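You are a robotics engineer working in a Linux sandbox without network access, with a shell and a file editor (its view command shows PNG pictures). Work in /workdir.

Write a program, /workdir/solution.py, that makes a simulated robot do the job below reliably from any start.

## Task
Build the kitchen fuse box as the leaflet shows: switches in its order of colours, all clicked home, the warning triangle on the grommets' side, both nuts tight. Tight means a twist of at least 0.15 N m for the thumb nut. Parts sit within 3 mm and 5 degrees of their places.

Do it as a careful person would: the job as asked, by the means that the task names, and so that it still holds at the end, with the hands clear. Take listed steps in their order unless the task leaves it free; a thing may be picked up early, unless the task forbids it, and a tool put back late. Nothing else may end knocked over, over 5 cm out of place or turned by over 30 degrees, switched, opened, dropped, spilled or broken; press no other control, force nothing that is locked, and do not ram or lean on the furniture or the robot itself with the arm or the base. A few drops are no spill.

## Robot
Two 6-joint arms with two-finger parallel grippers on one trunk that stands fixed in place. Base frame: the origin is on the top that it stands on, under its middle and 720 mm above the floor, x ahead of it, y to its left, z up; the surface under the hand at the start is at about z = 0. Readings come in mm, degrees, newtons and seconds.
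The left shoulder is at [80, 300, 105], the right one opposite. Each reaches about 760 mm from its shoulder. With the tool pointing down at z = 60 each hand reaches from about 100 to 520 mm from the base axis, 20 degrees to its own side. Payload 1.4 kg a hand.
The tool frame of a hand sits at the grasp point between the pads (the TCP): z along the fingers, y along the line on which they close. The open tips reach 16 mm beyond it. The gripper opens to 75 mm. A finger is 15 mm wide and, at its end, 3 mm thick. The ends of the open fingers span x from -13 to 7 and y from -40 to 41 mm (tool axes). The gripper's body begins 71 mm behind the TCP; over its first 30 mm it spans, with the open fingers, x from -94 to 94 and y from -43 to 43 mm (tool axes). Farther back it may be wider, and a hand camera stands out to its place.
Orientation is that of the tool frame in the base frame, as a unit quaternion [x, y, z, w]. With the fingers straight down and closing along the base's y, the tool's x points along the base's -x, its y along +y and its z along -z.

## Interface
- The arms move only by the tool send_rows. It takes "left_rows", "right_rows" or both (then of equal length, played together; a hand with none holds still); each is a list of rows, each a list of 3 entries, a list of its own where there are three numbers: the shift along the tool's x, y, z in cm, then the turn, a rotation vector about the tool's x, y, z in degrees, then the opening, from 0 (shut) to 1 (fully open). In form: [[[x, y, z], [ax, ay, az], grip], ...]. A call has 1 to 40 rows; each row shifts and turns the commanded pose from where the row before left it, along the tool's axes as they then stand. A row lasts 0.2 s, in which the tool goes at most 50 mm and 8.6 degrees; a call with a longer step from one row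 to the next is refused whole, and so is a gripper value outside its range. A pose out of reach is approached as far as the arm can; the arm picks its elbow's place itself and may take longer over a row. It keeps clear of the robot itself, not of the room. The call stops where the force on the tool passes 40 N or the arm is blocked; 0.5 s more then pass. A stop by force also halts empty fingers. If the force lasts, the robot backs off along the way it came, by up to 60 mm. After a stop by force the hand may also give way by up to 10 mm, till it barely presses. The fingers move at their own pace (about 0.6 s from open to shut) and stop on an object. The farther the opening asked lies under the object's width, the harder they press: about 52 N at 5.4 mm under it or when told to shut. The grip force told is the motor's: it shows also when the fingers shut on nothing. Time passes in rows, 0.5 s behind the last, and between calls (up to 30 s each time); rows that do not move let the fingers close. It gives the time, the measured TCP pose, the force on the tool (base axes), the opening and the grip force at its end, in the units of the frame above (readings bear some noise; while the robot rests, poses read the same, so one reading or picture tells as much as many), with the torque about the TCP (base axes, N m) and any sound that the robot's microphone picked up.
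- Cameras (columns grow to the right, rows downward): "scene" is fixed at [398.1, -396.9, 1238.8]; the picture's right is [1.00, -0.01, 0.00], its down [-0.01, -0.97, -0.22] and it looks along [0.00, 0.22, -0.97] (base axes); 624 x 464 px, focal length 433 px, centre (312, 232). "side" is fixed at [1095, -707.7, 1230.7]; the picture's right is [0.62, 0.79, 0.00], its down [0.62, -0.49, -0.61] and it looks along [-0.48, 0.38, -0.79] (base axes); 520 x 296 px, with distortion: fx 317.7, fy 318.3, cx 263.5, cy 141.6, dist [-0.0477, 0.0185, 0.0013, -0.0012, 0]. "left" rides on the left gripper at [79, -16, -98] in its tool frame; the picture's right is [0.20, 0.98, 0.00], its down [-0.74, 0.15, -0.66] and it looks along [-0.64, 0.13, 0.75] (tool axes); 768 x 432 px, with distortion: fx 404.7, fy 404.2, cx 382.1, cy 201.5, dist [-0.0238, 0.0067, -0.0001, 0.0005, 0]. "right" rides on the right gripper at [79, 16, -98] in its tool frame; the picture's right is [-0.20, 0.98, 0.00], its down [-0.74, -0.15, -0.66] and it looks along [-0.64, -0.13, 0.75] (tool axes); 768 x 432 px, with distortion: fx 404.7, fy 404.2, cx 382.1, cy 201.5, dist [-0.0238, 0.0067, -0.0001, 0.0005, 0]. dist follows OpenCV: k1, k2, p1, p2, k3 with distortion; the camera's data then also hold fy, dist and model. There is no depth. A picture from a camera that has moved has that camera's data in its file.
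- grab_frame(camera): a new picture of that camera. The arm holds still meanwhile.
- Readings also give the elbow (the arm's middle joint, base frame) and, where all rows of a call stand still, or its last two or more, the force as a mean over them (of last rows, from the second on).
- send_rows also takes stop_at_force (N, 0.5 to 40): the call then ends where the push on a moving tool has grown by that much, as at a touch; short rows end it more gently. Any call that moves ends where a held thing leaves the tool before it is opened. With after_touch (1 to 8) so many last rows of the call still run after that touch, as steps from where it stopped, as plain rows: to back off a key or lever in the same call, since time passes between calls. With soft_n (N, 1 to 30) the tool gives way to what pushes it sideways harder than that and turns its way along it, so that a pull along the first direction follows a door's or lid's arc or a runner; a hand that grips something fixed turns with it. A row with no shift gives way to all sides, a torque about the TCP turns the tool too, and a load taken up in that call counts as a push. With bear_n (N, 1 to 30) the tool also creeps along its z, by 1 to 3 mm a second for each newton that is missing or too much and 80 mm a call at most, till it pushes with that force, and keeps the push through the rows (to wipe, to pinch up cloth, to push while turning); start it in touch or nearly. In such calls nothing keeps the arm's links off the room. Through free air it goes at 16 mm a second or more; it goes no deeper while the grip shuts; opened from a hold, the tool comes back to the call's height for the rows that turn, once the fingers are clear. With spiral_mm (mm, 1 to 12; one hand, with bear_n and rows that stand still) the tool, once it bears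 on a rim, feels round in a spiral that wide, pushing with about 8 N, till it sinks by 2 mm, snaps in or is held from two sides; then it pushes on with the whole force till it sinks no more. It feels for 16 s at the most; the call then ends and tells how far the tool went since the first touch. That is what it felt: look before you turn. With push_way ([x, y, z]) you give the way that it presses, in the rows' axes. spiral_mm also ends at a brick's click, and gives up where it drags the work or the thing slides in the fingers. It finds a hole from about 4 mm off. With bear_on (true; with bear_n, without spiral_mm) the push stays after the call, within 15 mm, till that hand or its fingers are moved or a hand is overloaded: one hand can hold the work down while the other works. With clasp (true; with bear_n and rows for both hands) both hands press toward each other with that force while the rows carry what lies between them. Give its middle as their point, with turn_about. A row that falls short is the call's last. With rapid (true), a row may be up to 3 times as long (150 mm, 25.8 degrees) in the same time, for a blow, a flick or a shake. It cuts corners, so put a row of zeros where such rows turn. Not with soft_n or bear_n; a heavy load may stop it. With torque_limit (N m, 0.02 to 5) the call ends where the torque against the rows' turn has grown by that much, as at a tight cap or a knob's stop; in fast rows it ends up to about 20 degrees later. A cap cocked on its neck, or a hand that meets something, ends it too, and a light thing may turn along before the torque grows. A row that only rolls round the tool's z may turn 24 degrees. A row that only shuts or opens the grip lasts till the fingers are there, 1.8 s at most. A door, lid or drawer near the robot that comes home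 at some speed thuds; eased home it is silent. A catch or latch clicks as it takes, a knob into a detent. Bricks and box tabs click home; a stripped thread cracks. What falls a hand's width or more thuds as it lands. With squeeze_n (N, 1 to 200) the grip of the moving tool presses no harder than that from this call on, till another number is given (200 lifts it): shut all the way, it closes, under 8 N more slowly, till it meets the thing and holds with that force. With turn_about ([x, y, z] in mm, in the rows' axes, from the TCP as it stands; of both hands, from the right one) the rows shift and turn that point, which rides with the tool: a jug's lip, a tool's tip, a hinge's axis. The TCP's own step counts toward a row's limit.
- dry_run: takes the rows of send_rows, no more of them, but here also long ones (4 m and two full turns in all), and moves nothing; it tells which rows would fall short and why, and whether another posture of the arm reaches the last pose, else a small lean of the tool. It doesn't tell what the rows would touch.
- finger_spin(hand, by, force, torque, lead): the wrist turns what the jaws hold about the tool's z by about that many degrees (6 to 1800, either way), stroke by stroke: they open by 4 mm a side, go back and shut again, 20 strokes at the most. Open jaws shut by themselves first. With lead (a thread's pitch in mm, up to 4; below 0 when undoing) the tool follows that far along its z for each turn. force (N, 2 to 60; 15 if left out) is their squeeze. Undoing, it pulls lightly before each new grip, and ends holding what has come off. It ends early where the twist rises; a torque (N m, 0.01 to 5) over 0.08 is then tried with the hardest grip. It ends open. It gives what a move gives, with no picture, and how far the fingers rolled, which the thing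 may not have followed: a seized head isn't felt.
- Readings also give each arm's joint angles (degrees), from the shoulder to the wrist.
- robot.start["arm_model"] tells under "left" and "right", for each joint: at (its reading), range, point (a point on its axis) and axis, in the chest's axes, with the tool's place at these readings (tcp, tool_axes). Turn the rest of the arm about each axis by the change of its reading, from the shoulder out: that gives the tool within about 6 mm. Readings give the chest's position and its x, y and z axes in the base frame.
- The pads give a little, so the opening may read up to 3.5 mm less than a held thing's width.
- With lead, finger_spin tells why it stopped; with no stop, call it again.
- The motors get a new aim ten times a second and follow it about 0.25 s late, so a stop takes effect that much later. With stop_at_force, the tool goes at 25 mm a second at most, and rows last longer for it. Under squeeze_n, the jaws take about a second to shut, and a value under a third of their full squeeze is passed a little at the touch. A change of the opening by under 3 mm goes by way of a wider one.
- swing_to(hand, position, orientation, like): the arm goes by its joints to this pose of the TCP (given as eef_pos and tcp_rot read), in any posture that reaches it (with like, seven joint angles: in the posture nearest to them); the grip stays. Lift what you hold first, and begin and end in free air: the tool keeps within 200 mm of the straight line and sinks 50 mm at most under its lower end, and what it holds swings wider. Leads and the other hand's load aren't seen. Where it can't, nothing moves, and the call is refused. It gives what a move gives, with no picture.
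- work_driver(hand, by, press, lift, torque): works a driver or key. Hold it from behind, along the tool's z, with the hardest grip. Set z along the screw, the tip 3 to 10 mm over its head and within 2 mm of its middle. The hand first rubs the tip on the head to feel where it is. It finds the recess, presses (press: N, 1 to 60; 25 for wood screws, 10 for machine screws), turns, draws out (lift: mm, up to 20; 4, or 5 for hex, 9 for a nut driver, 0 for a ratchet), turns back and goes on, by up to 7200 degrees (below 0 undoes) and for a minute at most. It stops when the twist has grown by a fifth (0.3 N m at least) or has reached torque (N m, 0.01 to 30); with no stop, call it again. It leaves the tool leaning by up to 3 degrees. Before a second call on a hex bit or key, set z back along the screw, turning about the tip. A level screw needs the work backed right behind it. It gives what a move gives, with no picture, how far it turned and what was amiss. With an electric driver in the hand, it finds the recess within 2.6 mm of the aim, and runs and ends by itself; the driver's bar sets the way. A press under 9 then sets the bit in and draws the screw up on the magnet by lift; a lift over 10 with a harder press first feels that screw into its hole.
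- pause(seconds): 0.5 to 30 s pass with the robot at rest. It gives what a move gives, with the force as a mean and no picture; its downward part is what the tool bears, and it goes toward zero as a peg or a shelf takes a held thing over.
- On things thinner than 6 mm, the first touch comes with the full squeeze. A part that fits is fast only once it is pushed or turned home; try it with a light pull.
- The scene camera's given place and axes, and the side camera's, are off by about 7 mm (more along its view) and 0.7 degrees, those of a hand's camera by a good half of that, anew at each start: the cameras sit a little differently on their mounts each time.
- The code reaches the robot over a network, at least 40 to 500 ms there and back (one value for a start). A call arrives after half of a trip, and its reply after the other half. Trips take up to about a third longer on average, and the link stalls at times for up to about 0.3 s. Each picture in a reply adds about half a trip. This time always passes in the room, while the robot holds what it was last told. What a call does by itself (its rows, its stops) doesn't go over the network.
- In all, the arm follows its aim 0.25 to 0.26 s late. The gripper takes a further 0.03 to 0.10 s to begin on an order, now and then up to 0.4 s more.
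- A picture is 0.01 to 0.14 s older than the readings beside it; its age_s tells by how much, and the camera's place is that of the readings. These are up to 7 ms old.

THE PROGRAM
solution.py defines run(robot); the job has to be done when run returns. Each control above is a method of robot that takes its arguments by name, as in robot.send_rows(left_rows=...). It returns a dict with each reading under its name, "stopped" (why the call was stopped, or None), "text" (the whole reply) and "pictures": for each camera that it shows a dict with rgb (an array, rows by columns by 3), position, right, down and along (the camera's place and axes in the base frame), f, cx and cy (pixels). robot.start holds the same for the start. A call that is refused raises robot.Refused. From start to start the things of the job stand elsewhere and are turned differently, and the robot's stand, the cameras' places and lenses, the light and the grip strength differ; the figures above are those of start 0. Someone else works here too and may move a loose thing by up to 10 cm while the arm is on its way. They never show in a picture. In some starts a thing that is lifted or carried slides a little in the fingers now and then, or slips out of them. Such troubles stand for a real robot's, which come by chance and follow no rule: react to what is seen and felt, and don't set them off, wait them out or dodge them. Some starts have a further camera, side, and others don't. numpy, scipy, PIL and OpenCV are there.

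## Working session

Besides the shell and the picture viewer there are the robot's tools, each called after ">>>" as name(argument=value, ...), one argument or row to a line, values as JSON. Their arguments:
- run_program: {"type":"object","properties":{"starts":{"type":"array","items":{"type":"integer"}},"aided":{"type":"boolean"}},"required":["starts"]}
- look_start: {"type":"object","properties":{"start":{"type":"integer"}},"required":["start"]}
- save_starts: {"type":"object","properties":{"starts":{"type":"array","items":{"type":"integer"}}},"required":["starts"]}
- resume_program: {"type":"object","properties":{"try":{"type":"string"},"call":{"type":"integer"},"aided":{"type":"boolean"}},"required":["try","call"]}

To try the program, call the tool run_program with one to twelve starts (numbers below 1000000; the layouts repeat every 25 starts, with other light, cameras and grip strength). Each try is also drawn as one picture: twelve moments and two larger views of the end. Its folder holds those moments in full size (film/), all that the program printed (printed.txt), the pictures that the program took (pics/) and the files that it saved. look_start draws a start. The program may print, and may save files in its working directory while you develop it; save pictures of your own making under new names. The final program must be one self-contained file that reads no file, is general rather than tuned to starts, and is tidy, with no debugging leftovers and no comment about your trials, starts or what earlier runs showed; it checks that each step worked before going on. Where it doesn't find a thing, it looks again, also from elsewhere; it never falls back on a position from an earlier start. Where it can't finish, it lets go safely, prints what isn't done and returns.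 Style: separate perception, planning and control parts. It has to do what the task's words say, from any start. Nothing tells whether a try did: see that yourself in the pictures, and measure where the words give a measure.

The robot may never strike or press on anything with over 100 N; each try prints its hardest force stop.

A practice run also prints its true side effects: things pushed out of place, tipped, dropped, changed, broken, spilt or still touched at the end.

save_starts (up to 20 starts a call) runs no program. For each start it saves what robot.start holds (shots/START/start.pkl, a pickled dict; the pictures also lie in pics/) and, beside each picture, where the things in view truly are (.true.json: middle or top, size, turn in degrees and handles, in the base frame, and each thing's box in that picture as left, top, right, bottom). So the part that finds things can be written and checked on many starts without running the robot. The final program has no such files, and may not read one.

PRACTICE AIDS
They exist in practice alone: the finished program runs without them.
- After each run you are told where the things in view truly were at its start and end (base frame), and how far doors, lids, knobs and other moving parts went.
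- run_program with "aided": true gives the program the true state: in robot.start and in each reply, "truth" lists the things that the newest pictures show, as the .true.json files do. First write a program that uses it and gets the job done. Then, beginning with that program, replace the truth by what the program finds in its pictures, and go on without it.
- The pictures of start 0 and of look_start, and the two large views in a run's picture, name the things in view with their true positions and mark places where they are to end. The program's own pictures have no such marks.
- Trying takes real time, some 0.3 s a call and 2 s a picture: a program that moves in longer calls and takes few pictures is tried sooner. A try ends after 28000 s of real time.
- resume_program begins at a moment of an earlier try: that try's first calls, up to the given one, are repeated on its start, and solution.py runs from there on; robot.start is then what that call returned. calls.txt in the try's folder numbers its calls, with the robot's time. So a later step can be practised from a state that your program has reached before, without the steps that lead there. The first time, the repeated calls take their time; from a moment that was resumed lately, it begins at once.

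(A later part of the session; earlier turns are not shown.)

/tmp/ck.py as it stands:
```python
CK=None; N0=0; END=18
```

```bash
cd /workdir; cat src/47_transfer.py; cat dev/ck.py; cat /tmp/b30.py; cat /tmp/wg.py; cat /tmp/np.py
```

```text
# ======================================================================================================
# Planning: which hand takes a part how, and where it is set down on its way
# ======================================================================================================

LIFT = shift(z=10)
SPARES = (13, 7)
LOOSE = 5
NUT_OPENING = 38
STROKE_STEP = 8
SKEWS = [skew for skew in itertools.product((0, 12, -12, 22, -22, 30, -30), (0, 22, -22)) if any(skew)]


class Move:
    """One hand brings a part with one grasp to a target: its seat (in the box's frame) or a place on the table."""

    def __init__(self, kind, hand, grasp, way, target, cost):
        self.kind, self.hand, self.grasp, self.way, self.target, self.cost = kind, hand, grasp, way, target, cost


def cheapest(moves):
    return min(filter(None, moves), key=lambda move: move.cost, default=None)


def crowding(room, wanted):
    """Cost of having less room than wanted; inf with next to none."""
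    return np.where(room > 0.4, 3 * (np.maximum(wanted - room, 0) / wanted) ** 2, np.inf)


def between(start, end, count):
    """Poses on the straight way from one pose to another, the end among them."""
    rotation = to_twist(inverse(start) @ end) * [0, 0, 0, 1, 1, 1]
    return np.array([shift(*(end - start)[:3, 3] * share) @ start @ from_twist(rotation * share) for share in np.linspace(0, 1, count + 1)[1:]])


def skin_balls(shape, pose=np.eye(4)):
    return np.pad(apply(pose, shape.skin), ((0, 0), (0, 1)))


def fingers_spare(space, pose, grasp):
    """How much wider than the part the fingers best open to take it at a pose, and the cost of the room left."""
    tool = pose @ grasp.pose
    tools = np.array([tool, *between(tool, tool @ grasp.back, 3), LIFT @ tool])
    costs = [crowding(space.clearance(tools, hand_hull(grasp.opening(spare)), False).min(), 7) + (SPARES[0] - spare) / 5 for spare in SPARES]
    return SPARES[np.argmin(costs)], float(min(costs))


def seat_room(space, seat, tool, width):
    """The least room of the fingers on the last stretch into a seat, where the tool has the given pose, and as they let go."""
    tools = np.array([shift(z=rise) @ tool for rise in np.linspace(0, seat.entry[-1][2, 3], 4)])
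    return min(space.clearance(tools, hand_hull(opening), False).min() for opening in (width - 2, width + LOOSE))


class Transfer:
    """Finds the cheapest chain of moves that brings a part to its seat.

    The graph's nodes are holds (a hand and a grasp) and places on the table; room is checked only along chains tried.
    Holds and places like those of moves that have failed cost more. The held grasp is one that a hand has already.
    """

    RELAY = 7.0
    AWKWARD = 24.0

    def __init__(self, hands, space, box, seat, failed=(), held=None):
        self.hands, self.space, self.box, self.seat, self.kind = hands, space, box, seat, seat.kind
        self.failed, self.held = [move for move in failed if move.kind is self.kind], held
        self.grasps = self.kind.grasps + ([held] if held else [])
        self.holds = [(hand, grasp) for hand in hands for grasp in self.grasps]
        self.tools = np.array([grasp.pose for grasp in self.grasps])
        self.own = np.array([grasp.cost + sum(2 + (move.grasp.square is grasp) for move in self.failed
                                              if move.hand is hand and gap(move.grasp.square.pose, grasp.pose)[1] < 25) for hand, grasp in self.holds])
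        self.lifting = self.own + [np.inf if grasp.weak or grasp is held else 0 for _, grasp in self.holds]
        self.seated = [seat.pose @ twin for twin in self.kind.twins]
        self.at_seat = np.array([self._seat_costs(pose) for pose in self.seated])
        if seat.way == 'screw':
            self.at_seat += 12 * np.minimum(self.at_seat / 6, 1).mean(0) - 4
        self.places, self.at_places = [], np.zeros((0, len(self.holds)))
        self.checked = set()

    def _strain(self, grasps, variants, usable):
        """For each hand and grasp the worst strain over variants of the tool poses, which are arrays ending in grasps by 4 by 4."""
        costs = []
        for hand in self.hands:
            cost = np.where(np.broadcast_to(usable, variants[0].shape[:-2]), 0.0, np.inf)
            openings = np.broadcast_to([grasp.opening(SPARES[0]) for grasp in grasps], cost.shape)
            for poses in variants:
                alive = np.isfinite(cost)
                cost[alive] = np.maximum(cost[alive], strain(hand, poses[alive], openings[alive]))
            costs.append(cost)
        return np.concatenate(costs, -1)

    def _seat_costs(self, pose):
        variants = [self.box @ offset @ pose @ self.tools for offset in (np.eye(4), self.seat.entry[-1])]
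        slants = np.array([grasp.slant for grasp in self.grasps])
        penalty = (slants / (30 if self.seat.way == 'screw' else 60)) ** 2
        return self._strain(self.grasps, variants, slants < 62) + np.tile(penalty, len(self.hands))

    def _table_costs(self, poses, grasps=None):
        """For poses that are alike but for their place and heading on the table, the costs of all holds, or of skewed ones."""
        grasps = grasps or self.grasps
        tools, backs = poses[:, None] @ np.array([grasp.pose for grasp in grasps]), np.array([grasp.back for grasp in grasps])
        heights = np.array([grasp.headroom(poses[0], SPARES[0]) for grasp in grasps])
        slants = np.degrees(np.arccos(np.clip(-tools[0, :, 2, 2], -1, 1)))
        extra = crowding(heights, 2.5) + (slants / 50) ** 2
        return self._strain(grasps, [tools, tools @ backs, LIFT @ tools], np.isfinite(extra)) + np.tile(extra, len(self.hands))

    def _add_places(self, poses, limit):
        """Adds up to so many of the poses as places, where the part has room."""
        poses = poses[np.random.default_rng(0).permutation(len(poses))[:4 * limit]]
        room = self.space.clearance(poses, skin_balls(self.kind.shape), False)
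        chosen = np.flatnonzero(room > 9)[:limit]
        if len(chosen):
            extra = (Space.FAR - room[chosen]) / 20 + sum(4 * (np.linalg.norm((poses[chosen] - move.target)[:, :2, 3], axis=1) < 45)
                                                          for move in self.failed if move.way != 'seat')
            self.places += list(poses[chosen])
            self.at_places = np.vstack([self.at_places, self._table_costs(poses[chosen]) + extra[:, None]])

    def _add_free_places(self, rests):
        """Places between the arms and in open ground before each, at a number of headings."""
        spots = np.array([(x, y, 0) for x in range(140, 441, 50) for y in range(-560, 561, 40)], float)
        reach = np.min([np.linalg.norm(spots - hand.model.base, axis=1) for hand in self.hands], 0)
        room = self.space.clearance(np.array([shift(*spot) for spot in spots]), np.array([[0, 0, 5, 25.0]]), False)
        shared, open_ground = (room > 0) & (np.abs(spots[:, 1]) < 130), (room >= Space.FAR) & (spots[:, 1] % 80 == 0)
        spots = spots[(shared | open_ground) & (reach > 150) & (reach < 430) & (np.abs(spots[:, 1] - self.box[1, 3]) < 520)]
        for rest in rests:
            self._add_places(np.array([planar(x, y, yaw) @ rest for x, y, _ in spots for yaw in range(0, 360, 30)]), 300)

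    def first_move(self, pose):
        """The first move of the best chain from a pose on the table; None where there is no chain."""
        at_start = self._table_costs(pose[None])[0]
        direct = self._search(pose, at_start + self.lifting, 0)
        if direct and direct.cost < self.RELAY + 3:
            return direct
        upright = pose[2, 2] > 0.9 and self.kind.steady[0] is self.kind.rests[0]
        self._add_free_places(self.kind.steady[:1] if upright else self.kind.steady)
        move = self._search(pose, at_start + self.lifting, 3)
        if move is None or move.cost > self.AWKWARD:
            move = cheapest([move] + [self._skewed(pose, skew, 0) for skew in SKEWS])
        return move or self._drag(pose, at_start + self.own)

    def onward_move(self, hand):
        """Where the hand that has the held grasp should set the part down."""
        self._add_free_places(self.kind.steady)
        return self._search(None, np.array([0 if hold == (hand, self.held) else np.inf for hold in self.holds]), 3, 1)

    def aside_move(self, pose, away_from):
        """A move to a free place well away from a point."""
        self._add_free_places([rest for rest in self.kind.steady if rest[2, :3] @ pose[2, :3] > 0.9])
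        far = np.linalg.norm(np.array(self.places)[:, :2, 3] - away_from[:2], axis=1) > 260
        self.at_places[~far] = np.inf
        move = self._search(pose, self._table_costs(pose[None])[0] + self.lifting, 3, 1)
        return move or cheapest(self._skewed(pose, skew, 1) for skew in SKEWS)

    def _skewed(self, pose, skew, least):
        """The first move of the best chain that begins with a skewed grasp; the part must not turn far into the table."""
        grasps = [grasp.skewed(*skew, pose) for grasp in self.grasps]
        costs = self._table_costs(pose[None], grasps)[0].reshape(len(self.hands), -1)
        for index in np.flatnonzero(np.isfinite(costs).any(0)):
            grasp = grasps[index]
            lowest = apply(pose @ grasp.pose @ inverse(grasp.square.pose), self.kind.shape.corners)[:, 2].min()
            fitting = lowest > -5 and self.kind.room(grasp.pose, grasp.opening(SPARES[-1])) > 1.5
            costs[:, index] += 4 + grasp.play / 3 if fitting else np.inf
        return self._search(pose, costs.ravel() + self.lifting, 3, least, starts=grasps)

    def _drag(self, pose, at_start):
        """A short slide over the table to a place from which a chain goes on."""
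        first = len(self.places)
        steps = [planar(x, y, 0) @ about(pose[:3, 3], turn('z', yaw)) @ pose for yaw in (0, -25, 25, -50, 50)
                 for x, y in itertools.product(range(-150, 151, 30), repeat=2)]
        self._add_places(np.array(steps), 400)
        balls = skin_balls(self.kind.shape)
        least = min(5, self.space.clearance(pose[None], balls, False)[0] - 1)
        barred = np.zeros(self.at_places.shape)
        barred[:first] = np.inf
        barred[first:] += np.array([[sum(gap(pose, place)) / 60] for place in self.places[first:]]).reshape(-1, 1)
        for _ in range(300):
            move = self._search(pose, at_start, 3, 1, barred)
            if move is None:
                return None
            index, hold = next(i for i, place in enumerate(self.places) if place is move.target), self.holds.index((move.hand, move.grasp))
            poses = between(pose, move.target, 16)
            tools = poses @ move.grasp.pose
            if self.space.clearance(poses, balls, False).min() < least:
                barred[index] = np.inf
            elif self.space.clearance(tools, hand_hull(move.grasp.width), False).min() < 2 or np.isinf(strain(move.hand, tools, move.grasp.width)).any():
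                barred[index, hold] = np.inf
            else:
                return Move(self.kind, move.hand, move.grasp, 'drag', move.target, move.cost)
        return None

    def _search(self, pose, at_start, most, least=0, first_leg=0.0, starts=None):
        """The first move of the cheapest chain with so many stops at most and least.

        first_leg adds to the first stop's costs, and starts are the grasps as they are begun at the start.
        """
        count, at_start, started, starts = len(self.tools), at_start.copy(), set(), starts or self.grasps
        for _ in range(3000):
            total, links = self._cheapest(at_start, most if self.places else 0, least, first_leg)
            if not links:
                return None
            fresh = [link for link in links if (*link[:2], link[2] % count) not in self.checked | started]
            if not fresh:
                (_, _, hold), (where, index, _) = links[:2]
                target = (self.seated if where == 'seat' else self.places)[index]
                return Move(self.kind, self.holds[hold][0], starts[hold % count], where, target, total)
            where, index, hold = fresh[0]
            (started if where == 'start' else self.checked).add((where, index, hold % count))
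            grasp, alike = self.holds[hold][1], slice(hold % count, None, count)
            if where == 'seat':
                room = seat_room(self.space, self.seat, self.box @ self.seated[index] @ grasp.pose, grasp.width)
                self.at_seat[index, alike] += crowding(room, 3)
            elif where == 'place':
                self.at_places[index, alike] += fingers_spare(self.space, self.places[index], grasp)[1]
            elif pose is not None:
                at_start[alike] += fingers_spare(self.space, pose, starts[hold % count])[1]
        return None

    def _cheapest(self, at_start, most, least, first_leg):
        """Total cost and links (where, index, hold) of the cheapest chain; no links where there is none."""
        onward = self.at_seat.min(0)
        totals, steps = [at_start + onward + (np.inf if least else 0)], []
        for stops in range(most):
            if min(total.min() for total in totals) < (stops + 1) * self.RELAY:
                break
            usable = np.flatnonzero(np.isfinite(onward + self.lifting))
            if not len(usable):
                break
            taking = self.at_places[:, usable] + (onward + self.lifting)[usable]
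            leaving = self.at_places + taking.min(1, keepdims=True) + self.RELAY
            steps.append((leaving, usable[taking.argmin(1)]))
            onward = leaving.min(0)
            totals.append(at_start + ((leaving + first_leg).min(0) if np.ndim(first_leg) else onward))
        stops, hold = np.unravel_index(np.argmin(totals), np.shape(totals))
        if np.isinf(totals[stops][hold]):
            return np.inf, []
        total, links = float(totals[stops][hold]), [('start', 0, hold)]
        for leaving, taken in steps[:stops][::-1]:
            place = (leaving[:, hold] + (first_leg[:, hold] if np.ndim(first_leg) and len(links) == 1 else 0)).argmin()
            links += [('place', place, hold), ('place', place, taken[place])]
            hold = taken[place]
        return total, links + [('seat', self.at_seat[:, hold].argmin(), hold)]


def pressing_attitude(hand, space, spot):
    """The best turn of the shut hand for pressing down on a spot; None where it cannot get there."""
    attitudes = ATTITUDES[ATTITUDES[:, 2, 2] < -0.75]
    tools = shift(*spot) @ attitudes @ shift(*-FINGERTIP)
    costs = np.maximum(strain(hand, shift(z=-8) @ tools, 0), strain(hand, shift(z=20) @ tools, 0)) + 30 * (1 + attitudes[:, 2, 2])
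    order = np.argsort(costs)[:60]
    costs = costs[order] + crowding(space.clearance(shift(z=4) @ tools[order], hand_hull(0)), 4)
    return attitudes[order[costs.argmin()]] if np.isfinite(costs.min()) else None


def stroke(hand, space, nut, grip):
    """Poses of the tool along the longest clockwise sweep about a nut's axis for which it has reach and room.

    The grip is the tool's pose in the nut's frame.
    """
    poses = np.array([nut @ turn('z', -angle) @ grip for angle in range(0, 360, STROKE_STEP)])
    free = np.isfinite(strain(hand, poses, NUT_OPENING) + strain(hand, shift(z=12) @ poses, NUT_OPENING))
    free &= space.clearance(shift(z=3) @ poses, hand_hull(NUT_OPENING)) > 1
    lengths = [np.argmin(np.roll(free, -first)) for first in range(len(poses))]
    return np.roll(poses, -np.argmax(lengths), 0)[:max(lengths)]


def turning_hold(hands, space, kind, nut):
    """The hand and the grasp with the longest and most upright strokes on a nut at a pose."""
    holds = [(hand, grasp) for hand in hands for grasp in kind.grasps if grasp.pose[1, 1] > 0.999]
    return max(holds, key=lambda hold: len(stroke(hold[0], space, nut, hold[1].pose)) / (1 + (hold[1].slant / 20) ** 2))
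exec(open('/workdir/dev/env.py').read())
exec(open('/workdir/dev/x_dev.py').read())
import types
def loadck(f):
    class U(pickle.Unpickler): pass
    return load(open(f,'rb').read(),None)
src=open('/workdir/dev/pr.py').read(); exec(src[:src.index('def views')])
d='/workdir/runs/034_start30'; r=Log(d); job=Job(r); w=job.world
for i,(m,a,o,_) in enumerate(r.log):
    r.n=i
    if i==0: continue
    if m!='grab_frame':
        side=a.get('hand') or ('left' if 'left_rows' in a else 'right'); job.workers[w.hands[side=='right']].arm.read(o); continue
    if a['camera'] not in('scene','side'): break
    v=w.view(a['camera']); sc=v.arms+w.fixtures; print(a['camera'],v.gains)
    for s,p in template_search(v,base_shape(),[turn('z',y) for y in range(0,360,10)],np.array([330.,0]),(230,420),sc):
        f=align(v,Thing(base_shape(),p),sc,on_table(p,8,5,4,2)); print(round(s,2),p[:3,3],yaw_of(p),f,f.good,f.score,fmt(f.twist))
exec(open('/workdir/dev/env.py').read())
S={s:start(s) for s in list(range(25))+list(range(900,920))}
for d in sorted(glob.glob('/workdir/runs/03[24]_*')):
    s=int(d.split('start')[-1])
    if s>24: S[s]=pickle.load(open(d+'/log.pkl','rb'))[0][2]
pickle.dump(S,open('/tmp/starts.pkl','wb'))
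for s,st in S.items():
    out=[]
    for c in ('scene','side'):
        if c not in st['pictures']: continue
        v=View(st['pictures'][c]); raw=np.asarray(st['pictures'][c]['rgb'],np.float32)
        P=np.stack(np.meshgrid(np.arange(40,420,8),np.arange(-800,800,8),[0]),-1)[:,:,0].astype(float)
        px=v.project(P); ok=v.inside(px); col=cv2.remap(cv2.blur(raw,(5,5)),px.astype(np.float32),None,cv2.INTER_LINEAR)[ok]
        t=tone(col); m=(t[:,2]>0.2)&(t[:,2]<0.9)&(t[:,0]>np.log(55))
        g=np.array(WOOD)/np.median(col[m],0); r=g/v.gains
        if np.abs(r/r.mean()-1).max()>0.03 or abs(r.mean()-1)>0.12: out.append(f'{c} {v.gains} ratio {r} {m.mean():.2f}')
    if out: print(s,*out)
print(len(S))
exec(open('/workdir/dev/ck.py').read())
def joints_at(r,i,side):
    log={i:o for n,k,o,i in pickle.load(open(f'/workdir/runs/{r}/log.pkl','rb'))}
    while side+'_joint angles' not in log[i]: i-=1
    return np.array(log[i][side+'_joint angles'])[Kinematics.USED]
def why(hand,space,balls,opening,j,things=None):
    if j is None: return print('goal None')
    j=j[None]; links=link_centres(hand.model.chain(j)[1]).swapaxes(1,2)
    print(j,'balls',space.clearance(hand.pose_at(j),balls),'links',space.room(links,LINK_RADII),'body',body_clearance(hand.model,j,opening),'leeway',hand.model.leeway(j))
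for r,ck,call in (('032_start33','ck_9_470',482),('032_start28','ck_9_544',556)):
    job=loadck(f'/workdir/runs/{r}/{ck}.bin'); seat=job.seats[9]; w=job.world
    part=w.loose(seat.kind)[0]; move=job.transfer(part).first_move(part.pose); hand=move.hand
    print(move.way,move.cost,move.grasp.slant)
    hand.joints=hand.readings_for(part.pose@move.grasp.pose); w.attach(part,hand,move.grasp)
    hand.joints=joints_at(r,call,hand.side)
    balls=np.vstack([hand_hull(45,6),skin_balls(part.shape,part.local)])
    t=w.box.pose@seat.entry[0]@move.target@inverse(part.local)
    goal=leaned(hand,t,15)
    why(hand,w.space(part),balls,45,hand.joints); why(hand,w.space(part),balls,45,goal); print(hand.readings_for(t),hand.model.limits.T)
r='032_start41'; job=loadck(f'/workdir/runs/{r}/ck_11_441.bin'); seat=job.seats[11]; w=job.world
part=w.loose(seat.kind)[0]; move=job.transfer(part).first_move(part.pose); hand=move.hand; g=move.grasp
hand.joints=joints_at(r,444,hand.side); t=part.pose@g.pose@g.back
why(hand,w.space(),hand_hull(58,6),58,hand.joints); why(hand,w.space(),hand_hull(58,6),58,leaned(hand,t,15)); print(hand.readings_for(t),move.cost)
r='032_start33'; job=loadck(f'/workdir/runs/{r}/ck_5_334.bin'); seat=job.seats[4]; w=job.world; hand=job.active.hand
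hand.joints=joints_at(r,330,hand.side); why(hand,w.space(),hand_hull(41,6),41,hand.joints)
for goal in viewpoints(hand,41,w.space(),w.things(),upper_points(seat.part),220,hand.joints)[:3]:
    why(hand,w.space(),hand_hull(41,6),41,goal); print(find_path(hand,w.space(),hand_hull(41,6),41,goal) is not None)
```

```bash
cd /workdir; cat src/40_world.py; ls runs/034_start46 | head -50; sed -n 630,660p runs/034_start46/trace.txt | cut -c1-220
```

```text
# ======================================================================================================
# Perception: what is where
# ======================================================================================================


def on_table(pose, across, yaw, up=0.2, tilt=0.2):
    """Covariance for a thing that rests on the table at about a pose."""
    return covariance(spreads(across, up, tilt, yaw), inverse(pose) @ shift(*pose[:3, 3]))


def anyhow(shape, distance, angle):
    """Covariance for a thing that may be off its pose in all ways."""
    return covariance(spreads(distance, distance, angle, angle), shift(*shape.middle))


class Piece(Link):
    """A thing whose pose is estimated.

    A part of the kit has a kind and a score for how well it has fitted; it is proven once it has been confirmed
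    along another ray than the first. A loose part lies flat on the table, or else it is leaning on other things.
    """

    leaning = False

    def __init__(self, belief, shape, pose, spread, kind=None):
        super().__init__(belief, pose, spread)
        self.shape, self.kind, self.score, self.first_ray, self.proven = shape, kind, 0.0, None, False

    def slack(self, distance, angle):
        """Covariance for having been shifted and turned by about so much."""
        return anyhow(self.shape, distance, angle) if self.leaning else on_table(self.pose, distance, angle)

    def question(self):
        """Makes the part prove anew that it is there."""
        self.proven, self.first_ray = False, np.zeros(3)

    @property
    def middle(self):
        return apply(self.pose, self.shape.middle)

    @property
    def sure(self):
        return self.parent is not None or self.proven and self.score > 1


class World:
    """The estimates of the hands, the box, the parts and what else stands on the table.

    Fences stand for ground that has not been surveyed: they are kept clear of, but hide nothing.
    Spills are the places where parts have gone missing since the first survey; round them, parts may lie anyhow.
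    """

    NOISE = np.diag(spreads(0.1, 0.1, 0.05, 0.05) ** 2)
    SLIP = np.r_[1, 0.15, 1, np.radians([0.5, 2.5, 0.5])]
    SCATTER = 190

    def __init__(self, robot, kinds):
        self.robot, self.kinds, self.belief = robot, kinds, Belief()
        self.hands = [Hand(self.belief, robot.start, side) for side in ('left', 'right')]
        self.cameras, self.gains = {hand.side: hand.camera for hand in self.hands}, {}
        self.box, self.parts, self.scenery, self.fences, self.spills, self.surveyed = None, [], [], [], [], False
        plate = Shape([block(both(36), both(100), (0, 20), BLACK), cylinder((0, 0), 26, (20, 120), BLACK)])
        self.fixtures = [rod(np.zeros(3), np.array([0.0, 0, top]), radius) for top, radius in ((900, 21), (85, 40), (40, 53))]
        self.fixtures += [Thing(plate, shift(*hand.model.base)) for hand in self.hands]

    @property
    def landmarks(self):
        """The box, and what sits in it and is nearly as large."""
        return [self.box] + [part for part in self.parts if part.parent is self.box and part.shape.radius > 0.8 * self.box.shape.radius]

    def things(self, *left_out):
        pieces = [piece for piece in [self.box] + self.parts if piece is not None and piece not in left_out]
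        return [Thing(piece.shape, piece.pose) for piece in pieces] + self.scenery + self.fixtures

    def screens(self, *left_out):
        """All that may hide a thing from a hand's camera."""
        return [Thing(hand.shape, hand.pose) for hand in self.hands] + self.things(*left_out)

    def space(self, *left_out):
        return Space(self.things(*left_out) + self.fences)

    def view(self, name):
        """A new view from a camera; one that stands fixed is at first taken to be about where its picture says."""
        view = View(self.robot.grab_frame(camera=name)['pictures'][name], self.gains.get(name))
        if name not in self.cameras:
            self.cameras[name] = Link(self.belief, view.pose, spreads(7, 10, 0.7, 0.7))
        view.camera = self.cameras[name]
        view.arms = [part for hand in self.hands for part in hand.body]
        view.pose, self.gains[name] = view.camera.pose, view.gains
        return view

    def look(self, hand):
        """A new view from a hand's camera; the fingers in it tell how the camera sits."""
        view = self.view(hand.side)
        terms = carried([(hand.camera, np.eye(6))], inverse(hand.camera.local), -1)
        prior = self.belief.spread(terms) + 4 * self.NOISE
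        held = [Thing(part.shape, part.pose) for part in self.parts if part.parent is hand]
        fit = align(view, Thing(hand.shape, hand.pose), held, prior)
        if fit.good:
            self.belief.update(terms, prior, fit)
        view.pose = hand.camera.pose
        return view

    def _prior(self, view, piece):
        """The terms and the covariance of the twist by which a piece may show off its place; its distance shows only by its size."""
        terms = piece.terms() + carried(view.camera.terms(), inverse(view.pose) @ piece.pose, -1)
        depth = np.r_[(apply(inverse(piece.pose), view.pose[:3, 3]) - piece.shape.middle) * 0.22 / piece.shape.radius, 0, 0, 0]
        return terms, self.belief.spread(terms) + self.NOISE + np.outer(depth, depth)

    def refine(self, view, piece, guess=None):
        """Fits a piece to a view, beginning at a guessed pose if there is one, and takes the fit in if it is good."""
        terms, prior = self._prior(view, piece)
        twist = np.zeros(6) if guess is None else to_twist(inverse(piece.pose) @ guess)
        fit = align(view, Thing(piece.shape, piece.pose), self.screens(piece), prior, twist)
        if fit.good:
            self.belief.update(terms, prior, fit)
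            view.pose = view.camera.pose
        return fit

    def track(self, view, part, slack):
        """Refines a part that may have moved by a covariance; it is taken to have done so if that fits clearly better."""
        prior = self._prior(view, part)[1]
        near = align(view, Thing(part.shape, part.pose), self.screens(part), prior)
        if near.score < part.kind.par + 0.2:
            far = align(view, Thing(part.shape, part.pose), self.screens(part), prior + slack)
            if not near.good or far.score > near.score + 0.12:
                self.belief.loosen(part, slack)
        return self.refine(view, part)

    def add(self, kind, pose, doubt, score, ray, leaning=False):
        part = Piece(self.belief, kind.shape, pose, np.zeros(6), kind)
        part.score, part.first_ray, part.leaning = score, ray, leaning
        self.belief.loosen(part, part.slack(doubt, doubt))
        self.parts.append(part)
        return part

    def forget(self, part):
        self.spills += [part.middle] * self.surveyed
        self.parts.remove(part)
        self.belief.remove(part)

    def spilled(self, points):
        """Whether points lie round a spill."""
        return np.any([np.linalg.norm((points - spill)[..., :2], axis=-1) < self.SCATTER for spill in self.spills], 0)

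    def unsettle(self, point):
        """The parts round a point may have been knocked about."""
        for part in self.loose():
            if part.kind.grasps and np.linalg.norm((part.middle - point)[:2]) < self.SCATTER:
                part.question()
                part.score = min(part.score, 1.0)

    def lift_fences(self):
        """Takes away the fences in which parts have turned out to lie."""
        parts = [part for part in self.loose() if part.sure]
        self.fences = [fence for fence in self.fences if all(overlap(part, fence) < 6 for part in parts)]

    def loose(self, kind=None):
        """The parts that are neither held nor in their seats, of one kind or of all."""
        return [part for part in self.parts if part.parent is None and kind in (None, part.kind)]

    def missing(self, kinds):
        return [kind for kind in kinds if sum(part.kind is kind for part in self.parts) < kind.count]

    def unsure(self, kinds):
        return [kind for kind in kinds if sum(part.kind is kind and part.sure for part in self.parts) < kind.count]

    def attach(self, part, hand, grasp):
        """The fingers have shut on a part, which centres it and turns it square between them."""
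        miss = to_twist(inverse(part.pose @ grasp.pose) @ hand.pose) * [1, 0, 1, 0, 1, 0]
        part.parent, part.local = hand, inverse(grasp.pose @ from_twist(miss))
        self.belief.reset(part, covariance(self.SLIP + [0, 0.2, 0, 0.005, 0, 0.005], inverse(part.local) @ shift(*PAD)))

    def track_held(self, view, part):
        """Refines a held part, which may have slid in the fingers."""
        slip = covariance(self.SLIP, inverse(part.local) @ shift(*PAD))
        self.belief.loosen(part, slip)
        return self.track(view, part, 16 * slip)

    def put_down(self, part):
        """A held part now rests on the table, in the way that is nearest to its pose."""
        part.local, part.parent, part.leaning = part.kind.laid(part.pose), None, False
        self.belief.reset(part, on_table(part.local, 3, 4))

    def take_out(self, part):
        """A part in the box is no longer counted as sitting in its seat."""
        part.local, part.parent, part.leaning = part.pose, None, True
        self.belief.reset(part, spreads(2, 2, 3, 3))

    def put_in(self, part):
        """A held part now sits in the box."""
        part.parent, part.local = self.box, inverse(self.box.pose) @ part.pose
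        self.belief.reset(part, spreads(1.2, 1.2, 1, 1))
calls.txt
ck_0_152.bin
ck_10_544.bin
ck_11_570.bin
ck_12_615.bin
ck_13_769.bin
ck_14_845.bin
ck_15_876.bin
ck_16_1024.bin
ck_17_1182.bin
ck_1_196.bin
ck_2_260.bin
ck_3_285.bin
ck_4_318.bin
ck_5_348.bin
ck_6_377.bin
ck_7_426.bin
ck_8_451.bin
ck_9_499.bin
film
film.png
log.pkl
pics
printed.txt
solution.py
trace.txt
    settled 0.21 [1158 t=2549] off  F [1.1, -1.0, 0.7] w 38.3 []
    sweep 27 twist 0.08 M [-0.11, -0.12, 0.08] j6 -83 13.9 [1160 t=2558] off  F [2.9, -2.9, 2.3] w 23.4 []
    sweep 1 twist 0.11 M [-0.27, -0.31, 0.11] j6 -85 54.9 [1163 t=2562] off  F [1.4, -3.5, 0.8] w 23.2 []
    sweep 1 twist 0.10 M [-0.11, -0.17, 0.1] j6 -88 54.5 [1164 t=2564] off  F [2.8, -3.9, 2.1] w 23.2 []
    [1169 t=2574] fit fuse box cover edges 0.69 of 199, colours 0.96 [ 0.61 -0.15  0.46 -0.06  0.05 -0.02]  est-true [-4.1 -3.8 -0.6] yaw -0.1 tilt 0
    [1169 t=2574] fit thumb nut edges 0.88 of 82, colours 0.95 [-0.12  0.03 -2.13 -0.02 -0.   -0.14]  
    settled 0.50 [1170 t=2577] off  F [0.2, -0.2, 0.3] w 38.1 []
    sweep 27 twist 0.22 M [-0.06, -0.09, 0.22] j6 -82 14.2 [1172 t=2586] off  F [2.2, -4.8, 2.3] w 24.3 []
    sweep 1 twist 0.29 M [0.02, 0.0, 0.29] j6 -84 53.5 [1175 t=2590] off  F [2.5, -5.4, 2.0] w 23.8 []
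    sweep 1 twist 0.34 M [0.12, 0.07, 0.34] j6 -85 52.7 [1176 t=2591] off  F [3.6, -4.4, 2.5] w 23.7 []
    sweep 1 twist 0.34 M [0.23, -0.02, 0.34] j6 -87 53.8 [1177 t=2592] off  F [3.6, -5.3, 1.6] w 23.7 []
    sweep 1 twist 0.33 M [0.04, 0.01, 0.33] j6 -89 54.3 [1178 t=2594] off  F [3.3, -4.6, 2.0] w 23.6 []
    [1182 t=2598] fit fuse box cover edges 0.75 of 110, colours 0.99 [ 1.26 -0.6   0.43  0.   -0.12 -0.17]  est-true [-4.1 -3.8 -0.6] yaw -0.2 tilt 0
    [1182 t=2598] fit thumb nut edges 0.83 of 82, colours 0.89 [ 0.09 -0.17 -1.04  0.06  0.11 -0.01]  
[1182 t=2598] === seat 17 clear window wall 3193 robot 2914
Trying again, as there is no way to take the clear window.
  [1183 t=2603] survey 7 []
    [1184 t=2603] target [215. 363.  15.]
    [1188 t=2610] target [242. -90.  15.]
  [1194 t=2625] surveyed, missing [] wall 3217 robot 2934
Trying again, as there is no way to take the clear window.
  [1194 t=2625] survey 7 []
    [1195 t=2625] target [ 323. -150.   15.]
    [1198 t=2632] fit fuse box cover edges 0.73 of 13, colours 1.00 [-0.39 -0.32  0.32 -0.06 -0.   -0.05] BAD est-true [-4.1 -3.9 -0.6] yaw -0.2 tilt 0
  [1198 t=2632] surveyed, missing [] wall 3226 robot 2940
Trying again, as there is no way to take the clear window.
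  [1198 t=2632] survey 7 []
    [1199 t=2632] target [ 315. -147.   15.]
    [1202 t=2639] fit fuse box cover edges 0.60 of 12, colours 1.00 [-0.2   0.01  0.03 -0.01 -0.   -0.02] BAD est-true [-4.  -3.8 -0.6] yaw -0.2 tilt 0
  [1202 t=2639] surveyed, missing [] wall 3235 robot 2946
Trying again, as there is no way to take the clear window.
```

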